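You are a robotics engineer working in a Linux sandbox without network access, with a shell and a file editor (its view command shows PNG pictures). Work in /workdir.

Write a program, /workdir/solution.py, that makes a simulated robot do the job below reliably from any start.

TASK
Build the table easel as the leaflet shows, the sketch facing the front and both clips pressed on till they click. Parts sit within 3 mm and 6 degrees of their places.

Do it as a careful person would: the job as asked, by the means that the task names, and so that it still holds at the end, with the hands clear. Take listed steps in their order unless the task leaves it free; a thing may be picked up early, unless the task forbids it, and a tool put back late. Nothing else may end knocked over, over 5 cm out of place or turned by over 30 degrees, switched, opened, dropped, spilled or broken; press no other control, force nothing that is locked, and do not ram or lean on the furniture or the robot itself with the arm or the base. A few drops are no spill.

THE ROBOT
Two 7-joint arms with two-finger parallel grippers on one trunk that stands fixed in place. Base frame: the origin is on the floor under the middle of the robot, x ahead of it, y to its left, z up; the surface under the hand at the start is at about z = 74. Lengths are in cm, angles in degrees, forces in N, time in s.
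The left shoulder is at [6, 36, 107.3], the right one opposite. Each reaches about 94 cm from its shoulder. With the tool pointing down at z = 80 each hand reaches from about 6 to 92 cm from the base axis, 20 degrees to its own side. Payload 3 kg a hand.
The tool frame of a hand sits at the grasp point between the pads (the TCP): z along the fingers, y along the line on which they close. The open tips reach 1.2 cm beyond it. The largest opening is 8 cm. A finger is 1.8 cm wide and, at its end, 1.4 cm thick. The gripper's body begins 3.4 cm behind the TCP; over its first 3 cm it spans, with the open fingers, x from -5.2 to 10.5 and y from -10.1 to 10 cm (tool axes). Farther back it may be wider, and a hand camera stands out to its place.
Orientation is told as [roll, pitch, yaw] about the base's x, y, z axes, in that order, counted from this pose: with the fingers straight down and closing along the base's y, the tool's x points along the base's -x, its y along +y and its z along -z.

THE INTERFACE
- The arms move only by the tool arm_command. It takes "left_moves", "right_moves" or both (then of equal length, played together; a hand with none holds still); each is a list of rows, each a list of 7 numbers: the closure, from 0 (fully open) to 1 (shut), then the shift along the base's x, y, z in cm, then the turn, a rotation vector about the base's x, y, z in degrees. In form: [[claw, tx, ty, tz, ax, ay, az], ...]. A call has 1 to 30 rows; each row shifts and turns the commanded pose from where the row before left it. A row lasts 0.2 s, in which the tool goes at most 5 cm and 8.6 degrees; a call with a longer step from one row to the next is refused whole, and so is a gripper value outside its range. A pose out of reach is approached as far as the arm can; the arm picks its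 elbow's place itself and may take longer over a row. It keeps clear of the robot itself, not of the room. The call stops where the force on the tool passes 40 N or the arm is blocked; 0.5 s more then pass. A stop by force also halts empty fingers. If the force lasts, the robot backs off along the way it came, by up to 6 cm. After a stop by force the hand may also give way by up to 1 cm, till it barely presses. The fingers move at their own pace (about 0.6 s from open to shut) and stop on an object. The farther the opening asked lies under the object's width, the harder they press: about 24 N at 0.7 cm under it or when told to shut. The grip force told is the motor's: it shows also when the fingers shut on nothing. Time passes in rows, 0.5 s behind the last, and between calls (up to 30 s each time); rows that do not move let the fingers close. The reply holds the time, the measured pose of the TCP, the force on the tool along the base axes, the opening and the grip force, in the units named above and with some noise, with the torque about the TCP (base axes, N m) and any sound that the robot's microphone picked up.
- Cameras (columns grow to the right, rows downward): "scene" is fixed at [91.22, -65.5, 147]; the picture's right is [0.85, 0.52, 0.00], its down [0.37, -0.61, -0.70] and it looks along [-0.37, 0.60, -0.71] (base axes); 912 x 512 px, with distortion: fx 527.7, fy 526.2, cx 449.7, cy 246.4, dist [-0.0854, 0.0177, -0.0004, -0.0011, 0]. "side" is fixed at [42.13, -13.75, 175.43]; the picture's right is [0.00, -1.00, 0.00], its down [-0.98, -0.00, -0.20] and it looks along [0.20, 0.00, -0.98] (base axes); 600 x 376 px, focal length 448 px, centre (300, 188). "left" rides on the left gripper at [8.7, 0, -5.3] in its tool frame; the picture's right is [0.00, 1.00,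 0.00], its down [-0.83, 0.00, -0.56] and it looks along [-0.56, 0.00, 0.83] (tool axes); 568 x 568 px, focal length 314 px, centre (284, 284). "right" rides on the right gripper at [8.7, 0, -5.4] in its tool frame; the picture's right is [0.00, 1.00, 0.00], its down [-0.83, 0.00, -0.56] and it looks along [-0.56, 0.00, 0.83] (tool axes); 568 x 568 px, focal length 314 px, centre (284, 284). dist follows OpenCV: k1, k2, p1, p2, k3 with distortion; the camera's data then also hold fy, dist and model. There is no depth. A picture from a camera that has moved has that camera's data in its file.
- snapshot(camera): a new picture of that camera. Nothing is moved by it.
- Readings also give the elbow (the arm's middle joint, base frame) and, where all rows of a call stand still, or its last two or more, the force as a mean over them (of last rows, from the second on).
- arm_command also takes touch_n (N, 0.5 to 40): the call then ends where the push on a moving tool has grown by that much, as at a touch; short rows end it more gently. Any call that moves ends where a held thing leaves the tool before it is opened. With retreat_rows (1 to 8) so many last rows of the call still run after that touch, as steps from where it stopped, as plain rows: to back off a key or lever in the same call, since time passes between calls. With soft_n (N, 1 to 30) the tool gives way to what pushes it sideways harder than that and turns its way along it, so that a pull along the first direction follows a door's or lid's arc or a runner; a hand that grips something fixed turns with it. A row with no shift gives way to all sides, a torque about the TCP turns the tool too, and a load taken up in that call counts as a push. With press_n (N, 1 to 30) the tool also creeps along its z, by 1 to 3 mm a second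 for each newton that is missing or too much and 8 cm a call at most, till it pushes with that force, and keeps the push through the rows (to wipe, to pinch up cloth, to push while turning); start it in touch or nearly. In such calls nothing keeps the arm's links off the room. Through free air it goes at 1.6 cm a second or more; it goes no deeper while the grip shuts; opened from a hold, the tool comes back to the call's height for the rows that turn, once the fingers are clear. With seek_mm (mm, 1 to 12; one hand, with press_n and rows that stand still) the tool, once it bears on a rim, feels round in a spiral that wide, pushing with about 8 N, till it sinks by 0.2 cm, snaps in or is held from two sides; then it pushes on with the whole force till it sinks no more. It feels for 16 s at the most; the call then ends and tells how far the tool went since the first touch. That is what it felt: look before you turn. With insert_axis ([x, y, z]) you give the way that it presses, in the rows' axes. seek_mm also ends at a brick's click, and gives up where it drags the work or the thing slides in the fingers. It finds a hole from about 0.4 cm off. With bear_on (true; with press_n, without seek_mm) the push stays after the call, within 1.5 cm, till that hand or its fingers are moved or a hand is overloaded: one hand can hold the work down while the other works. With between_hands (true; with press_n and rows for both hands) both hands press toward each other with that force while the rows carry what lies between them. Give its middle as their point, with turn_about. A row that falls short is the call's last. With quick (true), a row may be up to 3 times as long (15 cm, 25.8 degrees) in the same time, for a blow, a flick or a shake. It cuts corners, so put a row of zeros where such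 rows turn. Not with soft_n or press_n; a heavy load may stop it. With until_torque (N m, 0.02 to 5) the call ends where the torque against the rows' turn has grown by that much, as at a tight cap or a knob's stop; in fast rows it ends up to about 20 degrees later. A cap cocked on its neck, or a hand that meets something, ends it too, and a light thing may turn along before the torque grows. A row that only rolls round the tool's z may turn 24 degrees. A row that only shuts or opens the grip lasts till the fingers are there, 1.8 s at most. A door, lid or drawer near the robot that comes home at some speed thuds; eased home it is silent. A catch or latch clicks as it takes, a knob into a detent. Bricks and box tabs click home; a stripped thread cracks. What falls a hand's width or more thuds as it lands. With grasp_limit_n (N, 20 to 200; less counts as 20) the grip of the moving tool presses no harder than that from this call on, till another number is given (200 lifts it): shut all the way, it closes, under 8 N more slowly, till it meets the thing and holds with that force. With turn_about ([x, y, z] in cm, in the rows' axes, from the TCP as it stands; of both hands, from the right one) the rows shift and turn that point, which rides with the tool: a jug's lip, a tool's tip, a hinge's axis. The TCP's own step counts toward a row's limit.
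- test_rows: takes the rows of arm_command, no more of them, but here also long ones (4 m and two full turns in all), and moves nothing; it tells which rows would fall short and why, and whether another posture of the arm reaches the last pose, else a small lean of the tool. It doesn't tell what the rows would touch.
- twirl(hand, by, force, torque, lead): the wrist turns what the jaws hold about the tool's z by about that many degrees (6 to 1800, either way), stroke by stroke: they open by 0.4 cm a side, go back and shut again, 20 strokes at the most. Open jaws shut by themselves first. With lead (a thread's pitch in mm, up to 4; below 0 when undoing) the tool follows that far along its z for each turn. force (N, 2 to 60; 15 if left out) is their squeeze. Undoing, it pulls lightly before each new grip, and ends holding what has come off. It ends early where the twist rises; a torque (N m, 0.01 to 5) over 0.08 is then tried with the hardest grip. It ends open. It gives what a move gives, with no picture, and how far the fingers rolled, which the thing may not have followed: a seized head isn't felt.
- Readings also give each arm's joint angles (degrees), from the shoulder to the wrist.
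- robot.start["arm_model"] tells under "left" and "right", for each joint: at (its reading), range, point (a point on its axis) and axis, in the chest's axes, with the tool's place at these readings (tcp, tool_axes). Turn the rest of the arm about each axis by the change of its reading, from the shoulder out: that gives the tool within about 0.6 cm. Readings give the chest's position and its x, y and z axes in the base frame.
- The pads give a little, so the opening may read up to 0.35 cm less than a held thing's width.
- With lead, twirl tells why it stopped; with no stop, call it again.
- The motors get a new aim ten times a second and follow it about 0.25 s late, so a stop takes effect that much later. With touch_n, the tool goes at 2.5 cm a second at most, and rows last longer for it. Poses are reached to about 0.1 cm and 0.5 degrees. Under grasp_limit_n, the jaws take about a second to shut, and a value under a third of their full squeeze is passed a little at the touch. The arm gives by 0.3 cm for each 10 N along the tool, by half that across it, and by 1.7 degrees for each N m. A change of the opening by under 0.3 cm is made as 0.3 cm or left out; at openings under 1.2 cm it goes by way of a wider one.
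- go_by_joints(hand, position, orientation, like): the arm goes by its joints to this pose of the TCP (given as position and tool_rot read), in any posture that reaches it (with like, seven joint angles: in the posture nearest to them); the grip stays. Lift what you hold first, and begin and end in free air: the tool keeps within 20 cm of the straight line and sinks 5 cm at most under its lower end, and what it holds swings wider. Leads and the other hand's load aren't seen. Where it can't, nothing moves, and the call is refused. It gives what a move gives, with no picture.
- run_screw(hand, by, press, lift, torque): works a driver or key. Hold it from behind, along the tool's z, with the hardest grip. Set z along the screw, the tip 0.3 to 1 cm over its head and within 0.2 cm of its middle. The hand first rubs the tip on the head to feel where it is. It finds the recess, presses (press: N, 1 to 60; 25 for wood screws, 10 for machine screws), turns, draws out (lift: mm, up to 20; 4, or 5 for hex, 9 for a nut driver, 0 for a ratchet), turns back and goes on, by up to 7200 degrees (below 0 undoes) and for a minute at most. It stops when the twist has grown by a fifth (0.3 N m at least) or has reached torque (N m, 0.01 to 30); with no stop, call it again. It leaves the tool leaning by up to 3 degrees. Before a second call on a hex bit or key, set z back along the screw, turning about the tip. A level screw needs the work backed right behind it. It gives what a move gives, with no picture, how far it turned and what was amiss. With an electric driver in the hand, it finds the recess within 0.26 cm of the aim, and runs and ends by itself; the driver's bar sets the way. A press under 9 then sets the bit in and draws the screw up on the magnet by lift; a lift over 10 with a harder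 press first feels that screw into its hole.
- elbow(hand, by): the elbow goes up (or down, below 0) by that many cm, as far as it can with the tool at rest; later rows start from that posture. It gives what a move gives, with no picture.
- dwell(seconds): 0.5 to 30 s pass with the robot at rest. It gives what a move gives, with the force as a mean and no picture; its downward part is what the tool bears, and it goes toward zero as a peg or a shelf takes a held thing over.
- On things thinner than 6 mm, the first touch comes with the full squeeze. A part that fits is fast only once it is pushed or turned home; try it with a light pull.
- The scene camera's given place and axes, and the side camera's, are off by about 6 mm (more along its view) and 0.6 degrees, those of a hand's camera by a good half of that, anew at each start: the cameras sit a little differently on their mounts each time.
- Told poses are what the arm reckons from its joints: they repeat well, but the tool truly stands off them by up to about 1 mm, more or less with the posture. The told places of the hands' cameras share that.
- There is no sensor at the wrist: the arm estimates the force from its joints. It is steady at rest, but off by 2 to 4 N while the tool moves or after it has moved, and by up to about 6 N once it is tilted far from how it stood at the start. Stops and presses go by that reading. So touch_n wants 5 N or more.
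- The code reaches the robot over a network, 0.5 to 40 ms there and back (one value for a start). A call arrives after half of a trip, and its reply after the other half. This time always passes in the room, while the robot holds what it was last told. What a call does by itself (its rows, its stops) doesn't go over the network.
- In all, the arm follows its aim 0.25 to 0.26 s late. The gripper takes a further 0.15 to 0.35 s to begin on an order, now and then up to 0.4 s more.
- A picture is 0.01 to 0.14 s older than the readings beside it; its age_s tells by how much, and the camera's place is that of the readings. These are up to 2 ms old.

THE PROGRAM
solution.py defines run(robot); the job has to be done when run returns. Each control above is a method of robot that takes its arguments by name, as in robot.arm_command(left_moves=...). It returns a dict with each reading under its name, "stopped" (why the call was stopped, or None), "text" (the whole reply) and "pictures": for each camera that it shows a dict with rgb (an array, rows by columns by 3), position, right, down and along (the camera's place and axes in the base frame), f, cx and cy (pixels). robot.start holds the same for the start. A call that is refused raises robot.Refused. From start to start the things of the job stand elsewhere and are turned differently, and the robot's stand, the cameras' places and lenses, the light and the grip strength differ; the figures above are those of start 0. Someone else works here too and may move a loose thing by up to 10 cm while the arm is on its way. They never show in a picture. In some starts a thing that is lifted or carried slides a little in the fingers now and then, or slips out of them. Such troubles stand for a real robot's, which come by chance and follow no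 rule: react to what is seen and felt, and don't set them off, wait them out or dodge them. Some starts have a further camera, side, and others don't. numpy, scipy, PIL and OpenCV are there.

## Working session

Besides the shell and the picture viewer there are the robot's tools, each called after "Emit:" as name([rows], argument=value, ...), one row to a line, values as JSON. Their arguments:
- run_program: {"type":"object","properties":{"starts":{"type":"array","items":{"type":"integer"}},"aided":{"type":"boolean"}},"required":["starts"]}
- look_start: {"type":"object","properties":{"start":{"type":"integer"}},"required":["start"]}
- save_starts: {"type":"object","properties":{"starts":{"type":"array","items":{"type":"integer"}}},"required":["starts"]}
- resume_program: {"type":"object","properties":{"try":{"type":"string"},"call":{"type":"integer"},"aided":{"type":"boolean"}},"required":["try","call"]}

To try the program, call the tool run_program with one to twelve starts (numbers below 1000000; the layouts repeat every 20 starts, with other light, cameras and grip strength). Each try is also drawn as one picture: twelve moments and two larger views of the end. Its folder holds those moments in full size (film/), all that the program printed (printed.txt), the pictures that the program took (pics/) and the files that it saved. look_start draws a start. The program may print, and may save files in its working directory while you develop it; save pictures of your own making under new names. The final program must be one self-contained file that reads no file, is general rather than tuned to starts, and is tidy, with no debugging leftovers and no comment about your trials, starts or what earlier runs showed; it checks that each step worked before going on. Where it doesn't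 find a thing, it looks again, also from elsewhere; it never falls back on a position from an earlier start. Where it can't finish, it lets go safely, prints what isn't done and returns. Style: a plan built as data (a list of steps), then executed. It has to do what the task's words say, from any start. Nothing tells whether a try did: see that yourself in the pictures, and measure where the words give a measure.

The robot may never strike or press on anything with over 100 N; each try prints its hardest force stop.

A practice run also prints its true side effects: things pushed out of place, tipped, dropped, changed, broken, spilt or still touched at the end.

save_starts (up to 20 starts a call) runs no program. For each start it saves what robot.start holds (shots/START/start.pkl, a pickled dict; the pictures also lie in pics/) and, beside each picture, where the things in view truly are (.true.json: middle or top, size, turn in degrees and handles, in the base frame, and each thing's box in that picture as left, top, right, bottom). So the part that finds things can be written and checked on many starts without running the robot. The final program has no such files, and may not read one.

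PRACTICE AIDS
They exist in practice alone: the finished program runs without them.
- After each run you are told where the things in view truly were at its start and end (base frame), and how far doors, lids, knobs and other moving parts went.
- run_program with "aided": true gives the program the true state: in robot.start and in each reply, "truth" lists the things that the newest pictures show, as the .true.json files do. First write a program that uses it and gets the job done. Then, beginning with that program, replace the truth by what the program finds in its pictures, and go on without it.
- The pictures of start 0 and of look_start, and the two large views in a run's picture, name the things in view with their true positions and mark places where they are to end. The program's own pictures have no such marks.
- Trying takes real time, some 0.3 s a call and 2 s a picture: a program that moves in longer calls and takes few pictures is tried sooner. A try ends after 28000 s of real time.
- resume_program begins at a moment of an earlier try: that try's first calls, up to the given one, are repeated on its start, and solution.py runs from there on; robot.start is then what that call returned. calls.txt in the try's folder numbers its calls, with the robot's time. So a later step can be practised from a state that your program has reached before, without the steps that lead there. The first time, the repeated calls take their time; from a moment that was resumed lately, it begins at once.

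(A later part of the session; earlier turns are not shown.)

```bash
cd /workdir; cat src/a_geometry.py src/b_parts.py src/c_view.py
```

```text
"""Builds the table easel: sides, rails, ledge, board, clips and cup, in the leaflet's order.

The hand cameras find the parts by colour, then fit the edges of their models. Every part is
measured again in the fingers, against its seat, before it is put in, and checked afterwards.
Lengths are in cm and poses are 4 x 4 matrices.
"""
import functools
import itertools
from collections import namedtuple

import cv2
import numpy as np
from scipy import ndimage
from scipy.spatial import cKDTree
from scipy.spatial.distance import cdist
from scipy.spatial.transform import Rotation

# ---------------------------------------------------------------------------- poses

X, Y, Z = np.eye(3)
TOOL_DOWN = np.diag([-1.0, 1.0, -1.0])


def pose(position=(0, 0, 0), axes=np.eye(3)):
    result = np.eye(4)
    result[:3, :3], result[:3, 3] = axes, position
    return result


def turn(axis, degrees):
    return Rotation.from_rotvec(np.radians(degrees) * np.asarray(axis, float)).as_matrix()


def inverse(frame):
    return pose(-frame[:3, :3].T @ frame[:3, 3], frame[:3, :3].T)


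def apply(frame, points):
    return np.asarray(points, float) @ frame[:3, :3].T + frame[:3, 3]


def shifted(frame, shift):
    return pose(frame[:3, 3] + shift, frame[:3, :3])


def from_twist(twist):
    """Pose from a shift and a rotation vector in radians."""
    return pose(twist[:3], Rotation.from_rotvec(twist[3:]).as_matrix())


def to_twist(frame):
    return np.r_[frame[:3, 3], Rotation.from_matrix(frame[:3, :3]).as_rotvec()]


def difference(a, b):
    """Distance in cm and angle in degrees between two poses."""
    twist = to_twist(inverse(a) @ b)
    return np.linalg.norm(twist[:3]), np.degrees(np.linalg.norm(twist[3:]))


def unit(vector):
    return vector / np.maximum(np.linalg.norm(vector, axis=-1, keepdims=True), 1e-9)


# ---------------------------------------------------------------------------- solids

BLOCK_EDGES = [(i, i | bit) for bit in (1, 2, 4) for i in range(8) if not i & bit]
BLOCK_FACES = [[i for i in range(8) if bool(i & bit) == far] for bit in (4, 2, 1) for far in (False, True)]


def block(x, y, z):
    """The eight corners of a box with the given ranges."""
    return np.array(list(itertools.product(x, y, z)), float)


def taper(x, y, z, top_x=None, top_y=None):
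    """A block whose second z face has other ranges than its first."""
    corners = block(x, y, z)
    corners[1::2] = block(top_x or x, top_y or y, z)[1::2]
    return corners


def carved(x, y, height, pockets):
    """Blocks of a slab with pockets, each given as (x range, y range, height of its floor)."""
    blocks = []
    cuts = sorted({*x, *(v for pocket in pockets for v in pocket[0])})
    for strip in zip(cuts, cuts[1:]):
        start = y[0]
        for _, span, floor in sorted((p for p in pockets if p[0][0] < np.mean(strip) < p[0][1]),
                                     key=lambda p: p[1]):
            blocks += [block(strip, (start, span[0]), (0, height)), block(strip, span, (0, floor))]
            start = span[1]
        blocks.append(block(strip, (start, y[1]), (0, height)))
    return [b for b in blocks if np.ptp(b, axis=0).min() > 1e-6]


def around(middle, width):
    return middle - width / 2, middle + width / 2


class Solid:
    """A union of convex blocks."""

    def __init__(self, blocks):
        self.blocks = np.array(blocks)
        faces = self.blocks[:, BLOCK_FACES]
        normals = unit(np.cross(faces[:, :, 3] - faces[:, :, 0], faces[:, :, 2] - faces[:, :, 1]))
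        outward = faces.mean(2) - self.blocks.mean(1)[:, None]
        self.normals = normals * np.sign((normals * outward).sum(-1, keepdims=True))
        self.offsets = (self.normals * faces.mean(2)).sum(-1)
        self.corners = self.blocks.reshape(-1, 3)
        self.low, self.high = self.corners.min(0), self.corners.max(0)
        self.middle = (self.low + self.high) / 2
        self.radius = np.linalg.norm(self.high - self.low) / 2

    def distance(self, points):
        """A lower bound of each point's distance from the solid, negative inside."""
        beyond = np.asarray(points) @ self.normals.reshape(-1, 3).T - self.offsets.ravel()
        return beyond.reshape(*beyond.shape[:-1], -1, 6).max(-1).min(-1)

    def hit(self, origin, rays):
        """Where each ray first enters the solid, in lengths of that ray."""
        slope = rays @ self.normals.reshape(-1, 3).T
        slope[np.abs(slope) < 1e-9] = 1e-9
        at = (self.offsets.ravel() - self.normals.reshape(-1, 3) @ origin) / slope
        enter = np.where(slope < 0, at, -np.inf).reshape(len(rays), -1, 6).max(-1)
        leave = np.where(slope > 0, at, np.inf).reshape(len(rays), -1, 6).min(-1)
        return np.where((leave - enter > 5e-4) & (enter > 0), enter, np.inf).min(-1)

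    def skin(self, spacing):
        """Points on the outer surface and their normals."""
        points, normals = [], []
        for corners, face_normals in zip(self.blocks, self.normals):
            for face, normal in zip(BLOCK_FACES, face_normals):
                a, b, c, d = corners[face]
                u, v = ((np.arange(n) + 0.5) / n for n in
                        np.ceil(np.linalg.norm([b - a, c - a], axis=1) / spacing))
                u, v = (w.reshape(-1, 1) for w in np.meshgrid(u, v))
                grid = (a * (1 - u) + b * u) * (1 - v) + (c * (1 - u) + d * u) * v
                grid = grid[self.distance(grid + 0.01 * normal) > 0]
                points.append(grid)
                normals.append(np.tile(normal, (len(grid), 1)))
        return np.vstack(points), np.vstack(normals)

    def creases(self):
        """The straight edges of the surface, as pairs of ends."""
        angles = (np.arange(16) + 0.3) * np.pi / 8
        lines = {}
        for corners in self.blocks:
            for i, j in BLOCK_EDGES:
                way = unit(corners[j] - corners[i])
                length = np.linalg.norm(corners[j] - corners[i])
                cuts = np.unique(np.clip((self.corners - corners[i]) @ way, 0, length).round(5))
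                u = unit(np.cross(way, np.eye(3)[np.abs(way).argmin()]))
                ring = 0.01 * (np.outer(np.cos(angles), u) + np.outer(np.sin(angles), np.cross(way, u)))
                for a, b in zip(cuts, cuts[1:]):
                    inside = (self.distance(corners[i] + way * (a + b) / 2 + ring) < 0).sum()
                    if inside not in (0, 7, 8, 9, 16):
                        at = corners[i] @ way
                        key = tuple(np.r_[way, corners[i] - at * way].round(4) + 0.0)
                        lines.setdefault(key, []).append([at + a, at + b])
        edges = []
        for key, spans in lines.items():
            merged = []
            for a, b in sorted(spans):
                if merged and a <= merged[-1][1] + 1e-3:
                    merged[-1][1] = max(merged[-1][1], b)
                else:
                    merged.append([a, b])
            edges += [np.array(key[3:]) + np.outer(span, key[:3]) for span in merged]
        return np.array(edges)

    def outline(self, spacing):
        """Points along all edges and over the faces, for clearance tests."""
        edges = [np.linspace(a, b, int(np.linalg.norm(b - a) / spacing) + 2) for a, b in self.creases()]
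        return np.vstack(edges + [self.skin(2 * spacing)[0]])


def flipped(blocks, height):
    return [b[[1, 0, 3, 2, 5, 4, 7, 6]] * (1, 1, -1) + (0, 0, height) for b in blocks]


def mirrored(blocks):
    return blocks + [b[[2, 3, 0, 1, 6, 7, 4, 5]] * (1, -1, 1) for b in blocks]


# ---------------------------------------------------------------------------- the kit

class Kind:
    """A sort of part. Its origin is under its middle; x runs to the easel's right, y to its back."""

    def __init__(self, name, colour, blocks, symmetry=1, sheet=None):
        self.name, self.colour, self.solid = name, colour, Solid(blocks)
        self.edges = self.solid.creases()
        self.skin, self.skin_normals = self.solid.skin(0.5)
        self.papered = np.zeros(len(self.skin), bool)
        if sheet is not None:
            self.edges = np.vstack([self.edges, sheet[[(0, 1), (1, 5), (5, 4), (4, 0)]]])
            self.papered = Solid([sheet]).distance(self.skin) < 0
        self.outline = self.solid.outline(0.5)
        self.twins = [pose(axes=turn(Z, 360 * i / symmetry)) for i in range(symmetry)]


THICK = around(0, 0.9)
BASE = Kind("base", "red wood", carved(around(0, 24), around(0, 15), 2.0, [
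    (around(-8.5, 1.0), around(0, 12.1), 0.8),
    (around(3.5, 1.0), around(0, 12.1), 0.8),
    (around(9.2, 3.7), around(3.0, 3.7), 0.8)]))
SIDE = Kind("side", "pale wood", [
    block(THICK, (-6, -5.5), (0, 4.3)),
    block(THICK, (-5.5, 3.6), (0, 3.6)),
    taper(THICK, (-2.35, 3.6), (3.6, 13.6), top_y=(0.4, 3.6)),
    taper(THICK, (0.4, 1.7), (13.6, 15), top_y=(0.785, 1.7)),
    block(THICK, (2.7, 3.6), (13.6, 15)),
    block(THICK, (3.6, 4.3), (0, 4.6)),
    block(THICK, (4.3, 5.3), (0, 3.2)),
    block(THICK, (5.3, 6), (0, 4.6))])
RAIL = Kind("rail", "pale wood", flipped(carved(around(0, 16), THICK, 2.8, [
    (around(x, 1.02), THICK, 1.4) for x in (-6, 6)]), 2.8), symmetry=2)
LEDGE = Kind("ledge", "red wood", flipped(carved(around(0, 19), around(0, 2.9), 1.6, [
    (around(x, 1.06), around(0, 2.9), 1.0) for x in (-6, 6)]), 1.6)
    + [b + (0, 0, 1.6) for b in carved(around(0, 19), (-1.45, 0.55), 0.7, [
        (around(0, 18.05), (-1.1, 0.2), 0.0)])])
BOARD = Kind("board", "brown wood", carved(around(0, 19), around(0, 0.6), 15.5, [
    (around(x, 3.2), around(0, 0.6), 15.0) for x in (-5.5, 5.5)]),
    sheet=block(around(0, 17.1), (-0.33, -0.29), (1.05, 14.45)))
CLIP = Kind("clip", "red", flipped(carved(around(0, 3), around(0, 1.3), 2.6, [
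    (around(0, 3), around(0, 0.7), 1.2)]), 2.6), symmetry=2)
CUP = Kind("cup", "blue", carved(around(0, 3.6), around(0, 3.6), 6.0, [
    (around(0, 3.1), around(0, 3.1), 0.3)]), symmetry=4)
RACK = Kind("rack", "dark wood", carved(around(0, 17), around(0, 25), 1.8, [
    *((around(x, 1.04), around(5, 12.2), 0.6) for x in (-4, 4)),
    *((around(0, 16.2), around(y, 1.04), 0.8) for y in (-5, -10))]))
HOLDER = Kind("holder", "dark wood", carved(around(0, 20), around(0, 12), 2.0, [
    (around(0, 19.2), around(4, 0.74), 0.5)]) + [block(around(0, 14), around(-3.2, 0.6), (2, 4))])

# What the stands are made to hold, and where.
STORED = {
    RACK: [(SIDE, pose((x, 5, 0.6))) for x in (-4, 4)] + [(RAIL, pose((0, y, 0.8))) for y in (-5, -10)],
    HOLDER: [(BOARD, pose((0, 4, 0.5)))] + [(CLIP, pose((x, -3.2, 2.6))) for x in (-4, 4)],
}


# ---------------------------------------------------------------------------- things and pictures

TABLE = 74.0
# Shades of each material: logarithms of red to green, blue to green and brightness, against the table's.
SHADES = {
    "table": [(0, 0, 0), (0, 0, -0.6), (0.04, 0.02, 0.25)],
    "paper": [(0.18, 0.05, 0.7), (0.18, 0.03, 0.2), (0.17, 0.03, -0.5), (0.14, 0, -1.3)],
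    "red wood": [(0.55, -0.15, -0.2), (0.48, -0.06, -0.1), (0.4, 0.02, 0.1), (0.32, 0.08, 0.35),
                 (0.55, -0.2, -1.0), (0.68, -0.2, -1.2), (0.45, -0.2, -1.3)],
    "pale wood": [(0.34, -0.18, 0.3), (0.36, -0.25, -0.1), (0.38, -0.33, -0.4), (0.36, -0.35, -0.9)],
    "brown wood": [(0.39, -0.12, 0), (0.4, -0.24, -0.6)],
    "dark wood": [(0.34, -0.05, -0.2), (0.35, -0.1, -0.6), (0.35, -0.2, -0.9), (0.33, -0.18, -1.3)],
    "red": [(0.62, 0.12, 0.3), (0.78, 0.08, 0.1), (0.93, 0.03, -0.1), (1.08, 0, -0.2), (1.25, -0.05, -0.3),
            (0.9, -0.15, -0.9), (1.08, -0.18, -1.0), (1.27, -0.2, -1.0)],
    "blue": [(-0.03, 0.27, -0.1), (-0.15, 0.38, -0.4), (-0.33, 0.47, -0.7), (-0.28, 0.32, -1.1), (-0.2, 0.17, -1.6)],
}
SHADE_SPREAD = np.float32([0.06, 0.06, 0.35])


class Thing:
    """One part and where it is believed to be: on its own, or in a hand."""

    def __init__(self, kind, frame):
        self.kind, self.frame, self.hand = kind, frame, None

    @property
    def pose(self):
        return self.hand.tool @ self.frame if self.hand else self.frame

    def middle(self):
        return apply(self.pose, self.kind.solid.middle)

    def pass_to(self, hand):
        self.frame, self.hand = inverse(hand.tool) @ self.pose if hand else self.pose, hand


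def finger_blocks(gap, margin=0.0):
    y, m = gap / 2, margin
    return mirrored([block((-0.9 - m, 0.9 + m), (y - m, y + 1.4 + m), (-1.0 - m, 1.2 + m)),
                     taper((-1.05 - m, 1.05 + m), (y + 1.0 - m, y + 2.6 + m), (-3.6, -1.0),
                           top_x=(-0.9 - m, 0.9 + m), top_y=(y + 0.6 - m, y + 1.5 + m))])


def camera_pose(picture):
    axes = np.c_[picture["right"], picture["down"], picture["along"]]
    return pose(picture["position"], Rotation.from_matrix(axes).as_matrix())


class View:
    """A picture from a hand's camera."""

    def __init__(self, picture, hand, gap):
        self.hand, self.f = hand, picture["f"]
        self.centre = np.array([picture["cx"], picture["cy"]]) - 0.5
        self.rgb = np.asarray(picture["rgb"], np.float32)
        self.tool = camera_pose(picture) @ inverse(hand.told_mount)
        self.fingers = Solid(finger_blocks(gap, 0.12) + [block((-2.2, 2.4), (-11, 11), (-6, -3.2))])
        logs = np.log(cv2.GaussianBlur(self.rgb, (0, 0), 0.8) + 8)
        self.shades = logs @ np.float32([[1, 0, 1 / 3], [-1, -1, 1 / 3], [0, 1, 1 / 3]])
        self.likenesses = None

    def camera(self):
        return self.tool @ self.hand.mount

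    def project(self, points):
        return self.centre + self.f * points[..., :2] / np.maximum(points[..., 2:], 0.5)

    def rays(self, pixels):
        return np.concatenate([(pixels - self.centre) / self.f, np.ones_like(pixels[..., :1])], axis=-1)

    def contains(self, pixels, border=5):
        return ((pixels > border) & (pixels < np.array(self.rgb.shape[1::-1]) - 1 - border)).all(-1)

    def likeness(self, colour):
        """How much each pixel looks like this material, from 0 to 1."""
        if self.likenesses is None:
            shades = ((self.shades - self.hand.table_shade) / SHADE_SPREAD).reshape(-1, 3)
            square, odds = (shades * shades) @ np.ones(3, np.float32), {}
            for name, typical in SHADES.items():
                nearest = np.min([t @ t - shades @ (2 * t) for t in np.float32(typical) / SHADE_SPREAD], axis=0)
                odds[name] = (1 + (square + nearest).reshape(self.rgb.shape[:2]) / 5) ** -4
            best = np.max(list(odds.values()), axis=0) + 1e-3
            self.likenesses = {name: value / best for name, value in odds.items()}
        return self.likenesses[colour]

    def edges_near(self, pixels, normals, reach, colour, inside):
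        """The offsets and strengths of the strongest edges on the line across each point."""
        steps = np.arange(-reach - 3, reach + 4)
        lines = pixels[:, None] + steps[:, None] * normals[:, None]
        along = (normals @ [[0, 1], [-1, 0]])[:, None]
        profile = sum(sample(self.rgb, lines + k * along) for k in (-1.5, 0, 1.5)) / 3
        slope = np.linalg.norm(profile[:, 3:-1] - profile[:, 1:-3], axis=-1)
        before, here, after = slope[:, :-2], slope[:, 1:-1], slope[:, 2:]
        peak = (here >= before) & (here > after) & self.contains(lines[:, 3:-3], 1)
        offsets = steps[3:-3] + 0.5 * (before - after) / np.minimum(before - 2 * here + after, -1e-3) * peak
        contrast = (here / (8 + 0.08 * np.linalg.norm(profile[:, 3:-3], axis=-1))) ** 2
        like = sample(self.likeness(colour), lines)
        strengths = peak * contrast / (1 + contrast)
        for side, within in zip((like[:, :-6] + like[:, 1:-5], like[:, 5:-1] + like[:, 6:]), inside):
            strengths = strengths * np.where(within[:, None], 0.3 + 0.35 * side, 1 - 0.15 * side)
        best = np.argsort(-strengths, axis=1)[:, :3 + reach // 4]
        return np.take_along_axis(offsets, best, 1), np.take_along_axis(strengths, best, 1)


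def sample(image, pixels):
    """The image's values at a two-dimensional array of pixel places."""
    return cv2.remap(image, pixels.astype(np.float32), None, cv2.INTER_LINEAR)


def first_hit(solids, rays):
    """Where rays from the camera first meet one of these solids, each given with its pose in the camera."""
    first, ways = np.full(len(rays), np.inf), unit(rays)
    for solid, frame in solids:
        centre = apply(frame, solid.middle)
        near = centre @ centre - (ways @ centre) ** 2 < solid.radius ** 2
        if near.any():
            first[near] = np.minimum(first[near], solid.hit(inverse(frame)[:3, 3], rays[near] @ frame[:3, :3]))
    return first
```

```bash
cd /workdir; cat src/d_fit.py src/e_find.py
```

```text
# ---------------------------------------------------------------------------- fitting edges

class Unknown:
    """A small motion of something about a frame, with the spread expected of it."""

    def __init__(self, frame, shift, degrees):
        self.frame = frame
        self.spread = np.r_[np.broadcast_to(shift, 3), np.radians(np.broadcast_to(degrees, 3))]
        self.twist = np.zeros(6)

    def motion(self):
        return self.frame @ from_twist(self.twist) @ inverse(self.frame)


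def at_rest(thing, shift, degrees):
    """A part may have slid and turned on what it stands on; a thin one may lean in its slot."""
    if thing.pose[2, 2] < 0.9:
        return Unknown(pose(thing.middle()), (shift, shift, 0.05), (0.3, 0.3, degrees))
    leaning = np.where(thing.kind.solid.high[1::-1] < 0.7, min(degrees, 2), 0.12)
    return Unknown(thing.pose, (shift, shift, 0.04), (*leaning, degrees))


def in_fingers(shift, degrees):
    return Unknown(np.eye(4), (shift, 0.04, shift), (0.6, degrees, 0.6))


def loose(thing, shift, degrees):
    return Unknown(pose(thing.middle(), thing.pose[:3, :3]), shift, degrees)


class Fit:
    """Moves things, and if asked the cameras, till their edges lie on those of the pictures.

    `unknowns` maps each thing, hand (for its camera's mount) or view (for the arm's error in
    that picture) to an Unknown. Things that ride on another one name it in `carried`.
    """

    def __init__(self, views, unknowns, scene, carried=None):
        self.views, self.unknowns, self.carried = views, unknowns, carried or {}
        self.things = [key for key in unknowns if isinstance(key, Thing)]
        self.things += [thing for thing in self.carried if thing not in unknowns]
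        self.scene = list(dict.fromkeys(self.things + list(scene)))
        self.columns = {key: slice(6 * i, 6 * i + 6) for i, key in enumerate(unknowns)}
        self.spread = np.concatenate([u.spread for u in unknowns.values()] + [[]])

    def motion(self, key):
        return self.unknowns[key].motion() if key in self.unknowns else np.eye(4)

    def frames(self, view):
        """The tool's frame and the world's, as this view's camera has them."""
        tool = inverse(self.motion(view.hand) @ view.hand.mount)
        return tool, tool @ inverse(view.tool @ self.motion(view))

    def seen_pose(self, thing, view):
        tool, world = self.frames(view)
        if thing.hand is view.hand:
            return tool @ self.motion(thing) @ thing.frame
        return world @ self.motion(self.carried.get(thing)) @ self.motion(thing) @ thing.pose

    def slopes(self, thing, view, points, pull):
        """How each unknown moves the picture of these points along `pull`."""
        tool, world = self.frames(view)
        held = thing.hand is view.hand
        movers = [(thing, tool if held else world, 1), (view.hand, tool, -1)]
        if not held:
            movers += [(view, tool, -1), (self.carried.get(thing), world, 1)]
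        slopes = np.zeros((len(points), len(self.spread)))
        for key, parent, sign in movers:
            if key in self.unknowns:
                frame = parent @ self.unknowns[key].frame
                arm = points - apply(frame, self.unknowns[key].twist[:3])
                slopes[:, self.columns[key]] = sign * np.c_[pull @ frame[:3, :3],
                                                            np.cross(arm, pull) @ frame[:3, :3]]
        return slopes

    def hiders(self, view):
        return [(t.kind.solid, self.seen_pose(t, view)) for t in self.scene] + [(view.fingers, self.frames(view)[0])]

    def visible(self, view, points):
        """Which of these points, given in the camera's frame, are in the picture and not hidden."""
        keep = (points[:, 2] > 2) & view.contains(view.project(points))
        keep[keep] = first_hit(self.hiders(view), points[keep]) > 0.997
        return keep

    def samples(self, view, thing, spacing):
        """Visible points on a thing's edges: place, pixel, edge normal in the picture, edge number."""
        ends = apply(self.seen_pose(thing, view), thing.kind.edges)
        numbers = np.flatnonzero(ends[:, :, 2].max(1) > 2)
        ends = ends[numbers]
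        lengths = np.linalg.norm(np.diff(view.project(ends), axis=1)[:, 0], axis=1)
        counts = np.clip((lengths - 2) / spacing, 0, 60).round().astype(int)
        edge = np.repeat(np.arange(len(ends)), counts)
        part = (np.arange(len(edge)) - np.repeat(counts.cumsum() - counts, counts) + 1) / (counts[edge] + 1)
        way = ends[edge, 1] - ends[edge, 0]
        points = ends[edge, 0] + part[:, None] * way
        pixels = view.project(points)
        along = unit(view.project(points + 1e-3 * way) - pixels)
        keep = self.visible(view, points)
        return points[keep], pixels[keep], along[keep] @ [[0, 1], [-1, 0]], numbers[edge[keep]]

    def measure(self, reach, spacing, apart):
        """For every edge point: its slopes, and the offsets and strengths of the picture's edges near it."""
        rows = []
        for view in self.views:
            for thing in self.things:
                points, pixels, normals, edges = self.samples(view, thing, spacing)
                keep = uncrowded(pixels, normals, apart)
                points, pixels, normals, edges = points[keep], pixels[keep], normals[keep], edges[keep]
                if len(points) < 3:
                    continue
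                pull = np.c_[normals, -(normals * points[:, :2]).sum(1) / points[:, 2]] * view.f / points[:, 2:]
                frame = self.seen_pose(thing, view)
                inside = [np.isfinite(thing.kind.solid.hit(
                    inverse(frame)[:3, 3], view.rays(pixels + side * normals) @ frame[:3, :3])) for side in (-2, 2)]
                offsets, strengths = view.edges_near(pixels, normals, reach, thing.kind.colour, inside)
                rows.append(dict(view=view, thing=thing, pixels=pixels, normals=normals, edges=edges,
                                 offsets=offsets, strengths=strengths, scale=np.linalg.norm(pull, axis=1),
                                 slopes=self.slopes(thing, view, points, pull)))
        self.rows = rows
        if not rows:
            return None
        return [np.concatenate([row[name] for row in rows]) for name in ("slopes", "offsets", "strengths")]

    def twists(self):
        return np.concatenate([u.twist for u in self.unknowns.values()])

    def step(self, change):
        for key, unknown in self.unknowns.items():
            unknown.twist = unknown.twist + change[self.columns[key]]

    def settle(self, data, change, widths):
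        """Robust least squares from `change` on, each point drawn to its best edge nearby."""
        slopes, offsets, strengths = data
        rows, twists = np.arange(len(slopes)), self.twists()
        for width in widths:
            misses = offsets - (slopes @ change)[:, None]
            weights = strengths * np.exp(-0.5 * (misses / width) ** 2)
            best = weights.argmax(1)
            weight = weights[rows, best] / max(width, 1.0) ** 2
            normal = (slopes.T * weight) @ slopes + np.diag(self.spread ** -2)
            change = np.linalg.solve(normal, slopes.T @ (weight * offsets[rows, best]) - twists / self.spread ** 2)
        self.normal = normal
        return change, weights[rows, best].sum() - 0.5 * (((twists + change) / self.spread) ** 2).sum()

    def search(self, reach):
        """Tries many motions within the expected spread and takes the best."""
        data = self.measure(reach, 7, 0)
        if data is None:
            return self
        slopes, offsets, strengths = data
        width = max(1.5, reach / 9)
        table = (strengths[:, :, None] * np.exp(
            -0.5 * ((offsets[:, :, None] - np.arange(-reach - 1, reach + 2)) / width) ** 2)).max(1)
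        table[:, [0, -1]] = 0
        trials = np.random.default_rng(0).normal(size=(2500, len(self.spread))) * self.spread
        trials[0] = 0
        cells = np.clip(np.rint(trials @ slopes.T) + reach + 1, 0, 2 * reach + 2).astype(int)
        scores = table[np.arange(len(table)), cells].sum(1)
        seeds = trials[np.r_[0, np.argsort(-scores)[:14]]]
        widths = np.geomspace(1.5 * width, 1.1, 8)
        self.step(max((self.settle(data, seed, widths) for seed in seeds), key=lambda found: found[1])[0])
        return self

    def refine(self, rounds=((6, 2.5), (4, 1.2))):
        for reach, width in rounds:
            data = self.measure(reach, 4, 3.5)
            if data is not None:
                self.step(self.settle(data, np.zeros(len(self.spread)), np.geomspace(width, 0.8, 5))[0])
        return self

    def support(self):
        """For each thing, the share of its edge points that the pictures confirm, and their number."""
        self.measure(4, 4, 3.5)
        result = {}
        for thing in self.things:
            found = [(row["strengths"] * (np.abs(row["offsets"]) < 1.2)).max(1) > 0.25
                     for row in self.rows if row["thing"] is thing]
            found = np.concatenate(found) if found else np.zeros(0)
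            result[thing] = (found.sum() / max(len(found), 1), len(found))
        return result

    def colouring(self, thing):
        """How well the pictures show a thing's own colours on its faces, from 0 to 1."""
        kind, total, weight = thing.kind, 0.0, 1e-9
        for view in self.views:
            frame = self.seen_pose(thing, view)
            points = apply(frame, kind.skin)
            area = -(kind.skin_normals @ frame[:3, :3].T * unit(points)).sum(1) / (points ** 2).sum(1)
            keep = np.flatnonzero(area > 0)
            keep = keep[self.visible(view, points[keep])]
            if len(keep):
                own, paper = (sample(view.likeness(colour), view.project(points[keep])[None])[0]
                              for colour in (kind.colour, "paper"))
                total += np.where(kind.papered[keep], paper, own) @ area[keep]
                weight += area[keep].sum()
        return total / weight

    def quality(self, thing):
        share, count = self.support()[thing]
        return share * count / (count + 4) * self.colouring(thing)

    def commit(self):
        for thing in self.things:
            thing.frame = self.motion(self.carried.get(thing)) @ self.motion(thing) @ thing.frame
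        for key, unknown in self.unknowns.items():
            if isinstance(key, View):
                key.tool = key.tool @ unknown.motion()
            elif not isinstance(key, Thing):
                key.mount = unknown.motion() @ key.mount
            unknown.twist = np.zeros(6)
        return self


def uncrowded(pixels, normals, apart):
    """Leaves out the points that have another, parallel edge so near that the two blur together."""
    keep = np.ones(len(pixels), bool)
    if apart and len(pixels):
        i, j = cKDTree(pixels).query_pairs(apart + 1.5, output_type="ndarray").T
        across = np.abs(((pixels[i] - pixels[j]) * normals[i]).sum(1))
        crowded = (np.abs((normals[i] * normals[j]).sum(1)) > 0.9) & (across > 0.7) & (across < apart)
        keep[i[crowded]] = keep[j[crowded]] = False
    return keep


# ---------------------------------------------------------------------------- finding things

CELL = 0.4
FACES_UP = [np.eye(3), turn(X, 90), turn(X, -90), turn(X, 180), turn(Y, 90), turn(Y, -90)]


def table_shade(views):
    """The table's shade in one camera: that of the greenest part of what lies before the robot."""
    cells = np.array(list(itertools.product(range(40, 90), range(-35, 35), [TABLE])))
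    shades = []
    for view in views:
        points = apply(inverse(view.camera()), cells)
        shades.append(sample(view.shades, view.project(points[Fit([], {}, []).visible(view, points)])[None])[0])
    shades = np.vstack(shades)
    shade = np.median(shades[shades[:, 0] < np.percentile(shades[:, 0], 30)], axis=0)
    return np.median(shades[np.abs(shades - shade)[:, :2].max(1) < 0.07], axis=0)


def resting(kind):
    """The different ways in which a part can lie on a level top, each with its middle over the origin."""
    ways = []
    for axes in FACES_UP:
        size = np.abs(axes) @ (kind.solid.high - kind.solid.low)
        same = any(np.allclose(axes[2] @ twin[:3, :3], way[2, :3]) for way in ways for twin in kind.twins)
        if size[2] < 4 * size[:2].min() and not same:
            ways.append(pose(Z * size[2] / 2 - axes @ kind.solid.middle, axes))
    return ways


def apart(kind, a, b):
    """How far a part's corners lie apart in two poses; a turn that leaves it looking the same doesn't count."""
    corners = block(*zip(kind.solid.low, kind.solid.high))
    return min(np.linalg.norm(apply(a @ twin, corners) - apply(b, corners), axis=1).max() for twin in kind.twins)


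def crowded(thing, scene, share):
    """Whether more than this share of a thing would lie in the bulk of another one."""
    for other in scene:
        points = apply(inverse(other.pose) @ thing.pose, thing.kind.skin[::7])
        if other.hand is None and (other.kind.solid.distance(points) < 0.05).mean() > share:
            return True
    return False


class Chart:
    """What several pictures show on level planes over the table, as far as no known thing hides it."""

    def __init__(self, views, scene, x=(18, 116), y=(-70, 62)):
        self.views, self.scene = views, scene
        self.cells = np.stack(np.meshgrid(np.arange(*x, CELL), np.arange(*y, CELL), [0.0], indexing="ij"), -1)[:, :, 0]
        self.depths = []
        for view in views:
            pixels = np.stack(np.meshgrid(*(np.arange(0.0, n, 4) for n in view.rgb.shape[1::-1])), -1)
            depth = first_hit(Fit([], {}, scene).hiders(view), view.rays(pixels).reshape(-1, 3))
            depth = np.minimum(depth, 500).reshape(pixels.shape[:2]).astype(np.float32)
            self.depths.append(cv2.erode(depth, np.ones((3, 3))))

    def agreed(self, colour, height):
        """How well the pictures agree that each cell at this height is of this material.

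        Bare table speaks more against it than another colour does, which may be something in front.
        """
        logs, count = -0.5, 0.25
        for view, depth in zip(self.views, self.depths):
            points = apply(inverse(view.camera()), self.cells + Z * height)
            pixels = view.project(points)
            seen = view.contains(pixels) & (points[..., 2] > 2) & (points[..., 2] < sample(depth, pixels / 4) + 1)
            likeness = np.maximum(view.likeness(colour), 0.3 - 0.22 * view.likeness("table"))
            logs, count = logs + seen * sample(np.log(likeness), pixels), count + seen
        return np.exp(logs / count)

    def guesses(self, kind, ways, floors, count):
        """The poses at which the part's footprint best matches its colour."""
        found = []
        for way, floor in itertools.product(ways, floors):
            middle = apply(way, kind.solid.middle)
            layer = self.agreed(kind.colour, floor + middle[2]).astype(np.float32)
            half = int((kind.solid.radius + 2) / CELL)
            for yaw in range(0, 360, 4):
                placed = pose(axes=turn(Z, yaw)) @ way
                scores = cv2.filter2D(layer, -1, footprint(kind, placed, half), borderType=cv2.BORDER_REPLICATE)
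                peaks = np.argwhere((scores == cv2.dilate(scores, np.ones((7, 7)))) & (scores > 0.12))
                for i, j in sorted(peaks, key=lambda at: -scores[tuple(at)])[:4]:
                    found.append((scores[i, j], shifted(placed, self.cells[i, j] + Z * floor)))
        best = []
        for _, frame in sorted(found, key=lambda entry: -entry[0]):
            if (all(apart(kind, frame, other) > 0.25 * kind.solid.radius for other in best)
                    and not crowded(Thing(kind, frame), self.scene, 0.3)):
                best.append(frame)
            if len(best) == count:
                break
        return best

    def backdrop(self):
        """Points that fill the leaflets leaning at the back, the wall's distance, and the bare table's cells."""
        patches, _ = ndimage.label(ndimage.binary_erosion(self.agreed("table", TABLE) > 0.62))
        central = patches[:, np.abs(self.cells[0, :, 1]) < 25]
        bare = np.isin(patches, np.flatnonzero(np.bincount(central.ravel()) * CELL ** 2 > 20)) & (patches > 0)
        pale = cv2.blur(np.float32(self.agreed("paper", TABLE) > 0.4), (5, 11)) > 0.5
        xs, ys = self.cells[:, 0, 0], self.cells[0, :, 1]
        rows = np.flatnonzero(bare.sum(0) * CELL > 5)
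        fronts = np.full(len(ys), np.inf)
        for row in rows:
            ground = np.flatnonzero(bare[:, row])
            behind = np.flatnonzero(pale[:, row] & (xs > xs[ground[5]] + 25))
            fronts[row] = xs[behind[0] if len(behind) else ground[-1]]
        wall = np.percentile(fronts[rows], 92)
        fronts = ndimage.minimum_filter(ndimage.grey_opening(ndimage.median_filter(fronts, 7), 31), 9) - 0.6
        points = [(x, y, TABLE + z) for y, front in zip(ys[::4], fronts[::4]) if front < wall - 5
                  for z in np.arange(0, 29, 1.6) for x in np.arange(front + z / 1.65, min(front + 22, wall), 2.5)]
        return np.reshape(points, (-1, 3)), wall, self.cells[bare][:, :2]


def footprint(kind, frame, half):
    """Weights for matching: positive under the part, negative in a ring around it."""
    under = np.zeros((2 * half + 1,) * 2, np.uint8)
    for corners in apply(frame, kind.solid.blocks):
        hull = cv2.convexHull(np.rint(16 * (corners[:, 1::-1] / CELL + half)).astype(np.int32))
        cv2.fillConvexPoly(under, hull, 1, shift=4)
    away = cv2.distanceTransform(1 - under, cv2.DIST_L2, 3) * CELL
    ring = (away > 0.5) & (away < 1.8)
    return np.float32(under / under.sum() - ring / ring.sum())


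def mount_error(hand, cm, degrees):
    return Unknown(pose(hand.mount[:3, 3]), cm, degrees)


def pixels_for(cm, thing, views):
    """How many pixels this length takes up at the thing, in the nearest picture."""
    return int(np.clip(max(cm * v.f / np.linalg.norm(v.camera()[:3, 3] - thing.middle()) for v in views), 8, 30))


def recognise(kind, guesses, views, scene, load=(), hands=()):
    """Fits a part with its load at each guessed pose; gives the best quality and its fit.

    The cameras of the given hands are adjusted too.
    """
    best = 0.0, None
    for frame in guesses:
        thing = Thing(kind, frame)
        unknowns = {thing: at_rest(thing, 0.7, min(15, 30 / kind.solid.radius))}
        unknowns.update({hand: mount_error(hand, 0.35, 0.3) for hand in hands})
        riders = {Thing(rider, frame @ seat): thing for rider, seat in load}
        fit = Fit(views, unknowns, scene, riders).search(pixels_for(2.2, thing, views)).refine()
        best = max(best, (fit.quality(thing), fit), key=lambda entry: entry[0])
    return best
```

```bash
cd /workdir; cat src/f_arm.py src/g_room.py src/h_grips.py
```

```text
# ---------------------------------------------------------------------------- arms

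WIDEST = 8.0
EASY_POSTURE = np.array([10.0, 10.0, 0.0, 115.0, 0.0, 55.0, -45.0])


class Trouble(Exception):
    """A step did not go as planned."""


def reading_pose(reading, name):
    axes = Rotation.from_euler("xyz", reading[name + "_tool_rot"], degrees=True).as_matrix()
    return pose(reading[name + "_position"], axes @ TOOL_DOWN)


def between(a, b, part):
    """The pose that lies this part of the way from a to b."""
    spin = Rotation.from_matrix(b[:3, :3] @ a[:3, :3].T).as_rotvec()
    return pose(a[:3, 3] + part * (b[:3, 3] - a[:3, 3]), Rotation.from_rotvec(part * spin).as_matrix() @ a[:3, :3])


def divided(path, cm, degrees):
    """The path after its first pose, in steps no longer than these."""
    steps = []
    for a, b in zip(path, path[1:]):
        far, angle = difference(a, b)
        count = int(max(far / cm, angle / degrees)) + 1
        steps += [between(a, b, (i + 1) / count) for i in range(count)]
    return steps


class Chain:
    """The joints of one arm. Works on many postures at once."""

    def __init__(self, model, chest):
        self.at = np.array(model["at"])
        self.low, self.high = np.array(model["range"]).T
        self.points = apply(chest, model["point"])
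        self.axes = unit(np.array(model["axis"]) @ chest[:3, :3].T)
        self.tool = chest @ pose(model["tcp"], Rotation.from_matrix(np.transpose(model["tool_axes"])).as_matrix())

    def forward(self, postures):
        """Tool poses, and a point and the axis of every joint."""
        angles = np.radians(postures - self.at)
        frame = np.tile(np.eye(4), (len(angles), 1, 1))
        points, axes = [], []
        for angle, point, axis in zip(angles.T, self.points, self.axes):
            points.append(frame[:, :3, :3] @ point + frame[:, :3, 3])
            axes.append(frame[:, :3, :3] @ axis)
            joint = np.tile(np.eye(4), (len(angles), 1, 1))
            joint[:, :3, :3] = Rotation.from_rotvec(angle[:, None] * axis).as_matrix()
            joint[:, :3, 3] = point - joint[:, :3, :3] @ point
            frame = frame @ joint
        return frame @ self.tool, np.stack(points, 1), np.stack(axes, 1)

    def solve(self, targets, seeds=None, margin=7.0):
        """Postures with the elbow up for these tool poses, and which of them are reached."""
        targets = np.asarray(targets)
        low, high = self.low + margin, self.high - margin
        low[3] = 38.0
        postures = self.guess(targets) if seeds is None else np.array(seeds, float)
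        for step in range(40):
            postures = np.clip(postures, low, high)
            tools, points, axes = self.forward(postures)
            spin = Rotation.from_matrix(targets[:, :3, :3] @ tools[:, :3, :3].transpose(0, 2, 1)).as_rotvec()
            miss = np.c_[targets[:, :3, 3] - tools[:, :3, 3], 25 * spin]
            size = np.linalg.norm(miss, axis=1)
            if size.max() < 0.02 and step > 3:
                break
            slopes = np.concatenate([np.cross(axes, tools[:, None, :3, 3] - points), 25 * axes], axis=2)
            drift = np.radians(EASY_POSTURE - postures) * (0, 0, 0.2, 0, 0, 0, 0) * (step < 25)
            wanted = miss * np.minimum(1, 15 / (size + 1e-9))[:, None] - np.einsum("nj,njk->nk", drift, slopes)
            normal = slopes.transpose(0, 2, 1) @ slopes + 3 * np.eye(6)
            postures = postures + np.degrees(drift + (slopes @ np.linalg.solve(normal, wanted[:, :, None]))[:, :, 0])
        return postures, size < 0.15

    def guess(self, targets):
        """The easy posture, swung toward each target and with the hand rolled to suit it."""
        postures = np.tile(EASY_POSTURE, (len(targets), 1))
        way = targets[:, :3, 3] - 20 * targets[:, :3, 2] - self.points[0]
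        postures[:, 0] = np.degrees(np.arctan2(way[:, 1], way[:, 0])) * np.sign(self.axes[0, 2])
        tools, _, axes = self.forward(postures)
        spin = Rotation.from_matrix(targets[:, :3, :3] @ tools[:, :3, :3].transpose(0, 2, 1)).as_quat()
        roll = 2 * np.degrees(np.arctan2((spin[:, :3] * axes[:, 6]).sum(1), spin[:, 3]))
        postures[:, 6] += (roll + 180) % 360 - 180
        return postures


class Hand:
    """One arm with its gripper and camera."""

    def __init__(self, robot, name, readings):
        self.robot, self.name, self.readings = robot, name, readings
        chest = pose(readings["chest position"], np.transpose(readings["chest axes"]))
        self.chain = Chain(readings["arm_model"][name], chest)
        self.outward = np.sign(self.chain.points[0, 1])
        picture = robot.snapshot(camera=name)["pictures"][name]
        self.told_mount = inverse(self.tool) @ camera_pose(picture)
        self.mount = self.told_mount.copy()
        self.closure = max(0.0, 1 - self.gap / WIDEST)
        self.table_shade = None

    @property
    def tool(self):
        return reading_pose(self.readings, self.name)

    @property
    def gap(self):
        return self.readings[self.name + "_finger_gap"]

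    @property
    def posture(self):
        return np.array(self.readings[self.name + "_joint angles"])

    @property
    def force(self):
        return np.array(self.readings[self.name + "_wrist_force"])

    def call(self, control, **arguments):
        reply = getattr(self.robot, control)(**arguments)
        self.readings.update(reply)
        return reply

    def rows(self, path):
        rows = []
        for a, b in zip([self.tool] + path, path):
            spin = Rotation.from_matrix(b[:3, :3] @ a[:3, :3].T).as_rotvec(degrees=True)
            rows.append([float(v) for v in (self.closure, *(b[:3, 3] - a[:3, 3]), *spin)])
        return rows

    def move(self, *waypoints, pace=4.5, settle=0, **options):
        """Goes through these tool poses and gives the reply to the last call."""
        rows = self.rows(divided([self.tool, *waypoints], pace, 8.0) + [waypoints[-1]] * settle)
        for first in range(0, len(rows), 30):
            reply = self.call("arm_command", **{self.name + "_moves": rows[first:first + 30]}, **options)
            if reply["stopped"]:
                break
        return reply

    def creep(self, goal, **options):
        """Goes to a pose nearby and takes up what the arm falls short by."""
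        for _ in range(3):
            reply = self.move(goal, pace=1.5, settle=1, **options)
            far, angle = difference(self.tool, goal)
            if reply["stopped"] or far < 0.035 and angle < 0.25:
                break
        return reply

    def stay(self, rows=1, **options):
        return self.call("arm_command", **{self.name + "_moves": [[float(self.closure)] + [0.0] * 6] * rows}, **options)

    def open_to(self, gap):
        self.closure = float(np.clip(1 - gap / WIDEST, 0, 1))
        return self.stay()

    def look(self):
        return View(self.robot.snapshot(camera=self.name)["pictures"][self.name], self, self.gap)

    def tool_for_camera(self, position, pitch, yaw):
        """The tool pose with the camera at this place; at pitch 34 it looks straight down."""
        axes = turn(Z, yaw) @ turn(Y, pitch) @ TOOL_DOWN
        return pose(np.asarray(position, float) - axes @ self.mount[:3, 3], axes)


# ---------------------------------------------------------------------------- keeping clear

GRIPPER = Solid([
    taper((-3.2, 3.2), (-10.3, 10.3), (-11, -3.4), top_x=(-2.1, 2.1)),
    block((-5.3, -2), (-1.6, 1.6), (-8.3, -4.5)),
    block((7.3, 11.2), (-1.4, 1.4), (-8.4, -4.4)),
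    taper((2, 5), (-0.6, 0.6), (-10.2, -6.6), top_x=(7, 9)),
    block((-4.5, 4.5), (-4.5, 4.5), (-22, -11)),
    block((-3.2, 3.2), (-8.6, 8.6), (-16, -11))])
GRIPPER_POINTS = GRIPPER.outline(1.0)
BALL = 6.5
ROOMY = 1.5


@functools.cache
def fingers(gap):
    return Solid(finger_blocks(gap))


def arm_balls(chain, posture):
    """The middles of balls that cover the wrist and the forearm."""
    (tool,), (points,), (axes,) = chain.forward(posture[None])
    wrist, forearm = points[4], unit(points[3] - points[4])
    spots = [wrist + along * forearm + across * axes[5] for along in (0, 9) for across in (-5, 0, 5)]
    return np.array(spots + [wrist + 18 * forearm, wrist + 27 * forearm, points[3], apply(tool, -20 * Z)])


def arm_points(chain, posture, tool, gap):
    """Points over a whole arm, for the other one to keep clear of."""
    ball = BALL * unit(Solid([block((-1, 1), (-1, 1), (-1, 1))]).skin(0.5)[0])
    return np.vstack([apply(tool, GRIPPER_POINTS), apply(tool, fingers(round(gap, 1)).corners),
                      *(middle + ball for middle in arm_balls(chain, posture))])


class Room:
    """What a hand and its load must keep clear of: the table, the wall and a cloud of points."""

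    def __init__(self, points, wall):
        self.points, self.wall = points, wall

    def plus(self, *clouds):
        return Room(np.vstack([self.points, *clouds]), self.wall)

    def clearance(self, solid, frame):
        """The distance of a solid at this pose from everything, as far as it is under 3 cm."""
        corners = apply(frame, solid.corners)
        near = self.points
        for axis, low, high in zip((2, 1, 0), corners.min(0)[::-1] - 3, corners.max(0)[::-1] + 3):
            near = near[(near[:, axis] > low) & (near[:, axis] < high)]
        return min(corners[:, 2].min() - TABLE, self.wall - 1.5 - corners[:, 0].max(),
                   solid.distance(apply(inverse(frame), near)).min() if len(near) else 3, 3)

    def arm_clearance(self, chain, posture):
        balls = arm_balls(chain, posture)
        near = self.points[self.points[:, 2] > balls[:, 2].min() - BALL - 3]
        nearest = cdist(balls, near).min() if len(near) else np.inf
        return min(nearest, balls[:, 2].min() - TABLE, self.wall - balls[:, 0].max()) - BALL

    def spare(self, tool, gap, load=None):
        """The clearances of the gripper's body, the fingers and the load: a solid and its pose in the tool."""
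        return np.array([self.clearance(GRIPPER, tool), self.clearance(fingers(round(gap, 1)), tool),
                         self.clearance(load[0], tool @ load[1]) if load else 3])

    def way_out(self, tool, legs, gap, load=None):
        """Follows legs, each a direction and a length, and goes on along the last until there is room.

        Gives the cost of the way's narrowness and the poses at its bends and its end.
        """
        tightest, path = np.full(3, np.inf), []
        for direction, length in legs:
            last = len(path) == len(legs) - 1
            for far in np.arange(0, 24, 1.5) if last else np.arange(0, length, 1.5):
                spare = self.spare(shifted(tool, far * direction), gap, load)
                tightest = np.minimum(tightest, spare)
                if (tightest < (0.3, 0.12, -0.2)).any():
                    return np.inf, None
                if last and far >= length and spare.min() >= ROOMY:
                    cost = np.maximum((ROOMY, 0.45, -1) - tightest, 0) ** 2 @ (0.6, 6, 0)
                    return cost, path + [shifted(tool, far * direction)]
            tool = shifted(tool, length * direction)
            path.append(tool)
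        return np.inf, None

    def route(self, hand, goal, gap, load=None):
        """Tool poses along the lowest way to a goal that keeps clear, or None."""
        chain, start = hand.chain, hand.tool
        (last,), (reached,) = chain.solve([goal])
        if not reached:
            return None
        at_ends = [self.spare(end, gap, load) - 0.4 for end in (start, goal)]
        for height in (0, *np.arange(min(start[2, 3], goal[2, 3]) + 4, 130, 4)):
            raised = [shifted(end, Z * max(height - end[2, 3], 0)) for end in (start, goal)]
            corners = [hand.posture, *chain.solve(raised, [hand.posture, last])[0], last]
            postures = np.vstack([np.linspace(a, b, int(np.abs(b - a).max() / 2) + 2)[1:]
                                  for a, b in zip(corners, corners[1:])])
            tools = chain.forward(postures)[0]
            needed = np.minimum(2.5, np.minimum(*(
                spare + 0.1 * np.linalg.norm(tools[:, :3, 3] - end[:3, 3], axis=1)[:, None]
                for spare, end in zip(at_ends, (start, goal)))))
            if all((self.spare(tool, gap, load) >= least).all() and self.arm_clearance(chain, posture) > 0
                   for tool, posture, least in zip(tools, postures, needed)):
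                return thinned([start, *tools[:-1], goal])
        return None


def thinned(path):
    """As few of a path's poses as leave each step within one row."""
    kept = [path[0]]
    for here, after in zip(path[1:], path[2:]):
        far, angle = difference(kept[-1], after)
        if far > 4.2 or angle > 7.8:
            kept.append(here)
    return kept[1:] + [path[-1]]


# ---------------------------------------------------------------------------- choosing a grip

# The tool's pose in the part's frame once it is held, and while the fingers close on it.
Grip = namedtuple("Grip", "tool closing width cost")

# Where each part can be pinched: the point between the pads, the line on which they close, the width, a cost.
PINCHES = {
    SIDE: [((0, 1.9, 13.0), X, 0.9, 0)],
    RAIL: [((x, 0, z), Y, 0.9, 0.3 * abs(x) + cost) for x in (0, -0.6, 0.6, -3, 3, -7.5, 7.5)
           for z, cost in ((1.8, 0), (2.6, 0.4))]
    + [((x, y, 1.4), Z, 2.8, 1 + 0.1 * abs(x)) for x in (0, -4.3, 4.3, -7.3, 7.3) for y in (-0.95, 0.95)],
    LEDGE: [((x, 0, z), Y, 2.9, 0.1 * abs(x) + z - 1.5) for x in (0, -4, 4, -8.3, 8.3, -8.8, 8.8) for z in (1.5, 1.8)],
    BOARD: [((x, 0, 14.1), Y, 0.6, 0.2 * abs(x)) for x in (0, -2.5, 2.5, -8.3, 8.3)],
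    CLIP: [((0, 0, 2.0), Y, 1.3, 0)],
    CUP: [(x * np.cross(across, Z) + z * Z, across, 3.6, 0.3 * abs(x) + cost) for across in (X, Y)
          for x in (0, -1.1, 1.1) for z, cost in ((4.6, 0), (5.3, 0.3), (6.0, 0.8))]
    + [(y * across + 5.2 * Z, across, 0.25, 2) for across in (X, Y) for y in (-1.675, 1.675)],
}
# A light bar that stands close to something may be taken askew: it tips into line with the pads.
SKEWS = {RAIL: (0, -15, 15), LEDGE: (0, -12, 12)}


@functools.cache
def grips(kind):
    """All grips on a part: each pinch from every direction, with the camera to either side."""
    found = []
    for (point, across, width, cost), skew in itertools.product(PINCHES[kind], SKEWS.get(kind, (0,))):
        for way, degrees in itertools.product((across, -across), np.arange(0, 360, 7.5)):
            along = turn(across, degrees) @ (Y if across is Z else -Z)
            axes = np.c_[np.cross(way, along), way, along]
            if not skew or (across is Y and along[2] < -0.8):
                found.append(Grip(pose(point, axes), pose(point, turn(X, skew) @ axes), width, cost + abs(skew) / 5))
    return found


def lean(tool):
    return np.degrees(np.arccos(np.clip(-tool[..., 2, 2], -1, 1)))


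def strain(hand, tools, most_lean=62):
    """Postures for these tool poses and what each costs; out of reach costs without end."""
    tools = np.asarray(tools)
    postures, costs = np.zeros((len(tools), 7)), np.full(len(tools), np.inf)
    upright = lean(tools) < most_lean
    if upright.any():
        found, reached = hand.chain.solve(tools[upright])
        room = np.minimum(found - hand.chain.low, hand.chain.high - found).min(1)
        cost = (lean(tools[upright]) / 35) ** 2 + (np.maximum(25 - room, 0) / 12) ** 2
        cost += (np.maximum(60 - found[:, 3], 0) / 15) ** 2 + (np.maximum(np.abs(found[:, 4]) - 40, 0) / 50) ** 2
        cost += np.maximum(-hand.outward * tools[upright, 1, 3], 0) / 25
        postures[upright], costs[upright] = found, np.where(reached, cost, np.inf)
    return postures, costs


def cheapest(options, extra_cost, count=1, limit=14.0):
    """The best of some (cost, option) pairs, with a further cost that is worked out only where it can matter."""
    best = []
    for cost, option in sorted(options, key=lambda entry: entry[0]):
        if cost >= limit:
            break
        cost += extra_cost(option)
        if cost < limit:
            best = sorted(best + [(cost, option)], key=lambda entry: entry[0])[:count]
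            limit = best[-1][0] if len(best) == count else limit
    return best


class Site:
    """A pose from which a part is taken or to which it is put, with the ways to it for a hand.

    The part comes out of it along `out`, and is free once it has gone as far as `depth`.
    """

    def __init__(self, kind, frame, room, out=Z, depth=1.5, taking=False):
        self.kind, self.frame, self.room, self.out, self.depth, self.taking = kind, frame, room, out, depth, taking
        self.known = {}

    def tool(self, grip):
        return self.frame @ (grip.closing if self.taking else grip.tool)

    def gap(self, grip):
        return grip.width + (1.6 if self.taking else 1.0)

    def strains(self, hand, some):
        return strain(hand, [self.tool(grip) for grip in some])[1]

    def ways(self, grip):
        """The cost of the narrowness here, the empty hand's way out, and the loaded hand's."""
        tool = self.tool(grip)
        if tool.tobytes() not in self.known:
            back, load = -tool[:3, 2], (self.kind.solid, inverse(grip.tool))
            full = self.room.plus(apply(self.frame, self.kind.outline))
            cost, empty = full.way_out(tool, [(back, 6)], self.gap(grip))
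            free = (self.out, self.depth + 0.4)
            choices = [[free, (way, 1.5)] for way in (self.out, back)] if empty else []
            loaded = min((self.room.way_out(tool, legs, grip.width, load) for legs in choices),
                         key=lambda found: found[0], default=(np.inf, None))
            self.known[tool.tobytes()] = cost + loaded[0], empty, loaded[1]
        return self.known[tool.tobytes()]

    def cost(self, hand, grip):
        cost, empty, loaded = self.ways(grip)
        if cost < np.inf:
            postures, reached = hand.chain.solve([self.tool(grip), *empty, *loaded])
            if (not reached.all() or np.ptp(postures, axis=0).max() > 90
                    or min(self.room.arm_clearance(hand.chain, posture) for posture in postures) < 1):
                return np.inf
        return cost

    def shortlist(self, hands, count):
        """The cheapest hands and grips for this site alone."""
        some = grips(self.kind)
        options = [(grip.cost + cost, (hand, grip)) for hand in hands
                   for grip, cost in zip(some, self.strains(hand, some))]
        return cheapest(options, lambda option: self.cost(*option), count)


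def direct(hands, sources, seats):
    """The cheapest way to take a part at one of the sources and put it straight on one of the seats."""
    options = []
    for hand in hands:
        some = grips(sources[0].kind)
        there = [seat.strains(hand, some) for seat in seats]
        for source in sources:
            here = source.strains(hand, some) + [grip.cost for grip in some]
            options += [(cost, (hand, grip, source, seat)) for seat, costs in zip(seats, there)
                        for grip, cost in zip(some, here + costs) if cost < np.inf]

    def narrowness(option):
        hand, grip, source, seat = option
        return np.inf if seat.ways(grip)[0] == np.inf else source.cost(hand, grip) + seat.cost(hand, grip)
    return cheapest(options, narrowness)


def by_way_of(hands, source, seats, spots):
    """The cheapest pair of moves that sets the part down at one of the spots and takes it again."""
    firsts = source.shortlist(hands, 10)
    seconds = [(cost, hand, grip, seat) for seat in seats for cost, (hand, grip) in seat.shortlist(hands, 5)]
    if not (firsts and seconds and spots):
        return []
    downs = [Site(source.kind, spot, source.room, depth=0.5) for spot in spots]
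    ups = [Site(source.kind, spot, source.room, depth=0.5, taking=True) for spot in spots]
    putting = np.array([cost + strain(hand, [site.tool(grip) for site in downs])[1] for cost, (hand, grip) in firsts])
    taking = np.array([cost + strain(hand, [site.tool(grip) for site in ups])[1] for cost, hand, grip, _ in seconds])
    least = putting.min(0) + taking.min(0)
    chosen = {}

    def narrowness(i):
        down = cheapest(zip(putting[:, i], (first[1] for first in firsts)), lambda way: downs[i].cost(*way))
        up = down and cheapest(zip(taking[:, i], (second[1:3] for second in seconds)), lambda way: ups[i].cost(*way))
        chosen[i] = down and (*down[0][1], source, downs[i])
        return down[0][0] + up[0][0] - least[i] if up else np.inf
    return [(cost, chosen[i]) for cost, i in cheapest(zip(least, range(len(spots))), narrowness, limit=24)]
```

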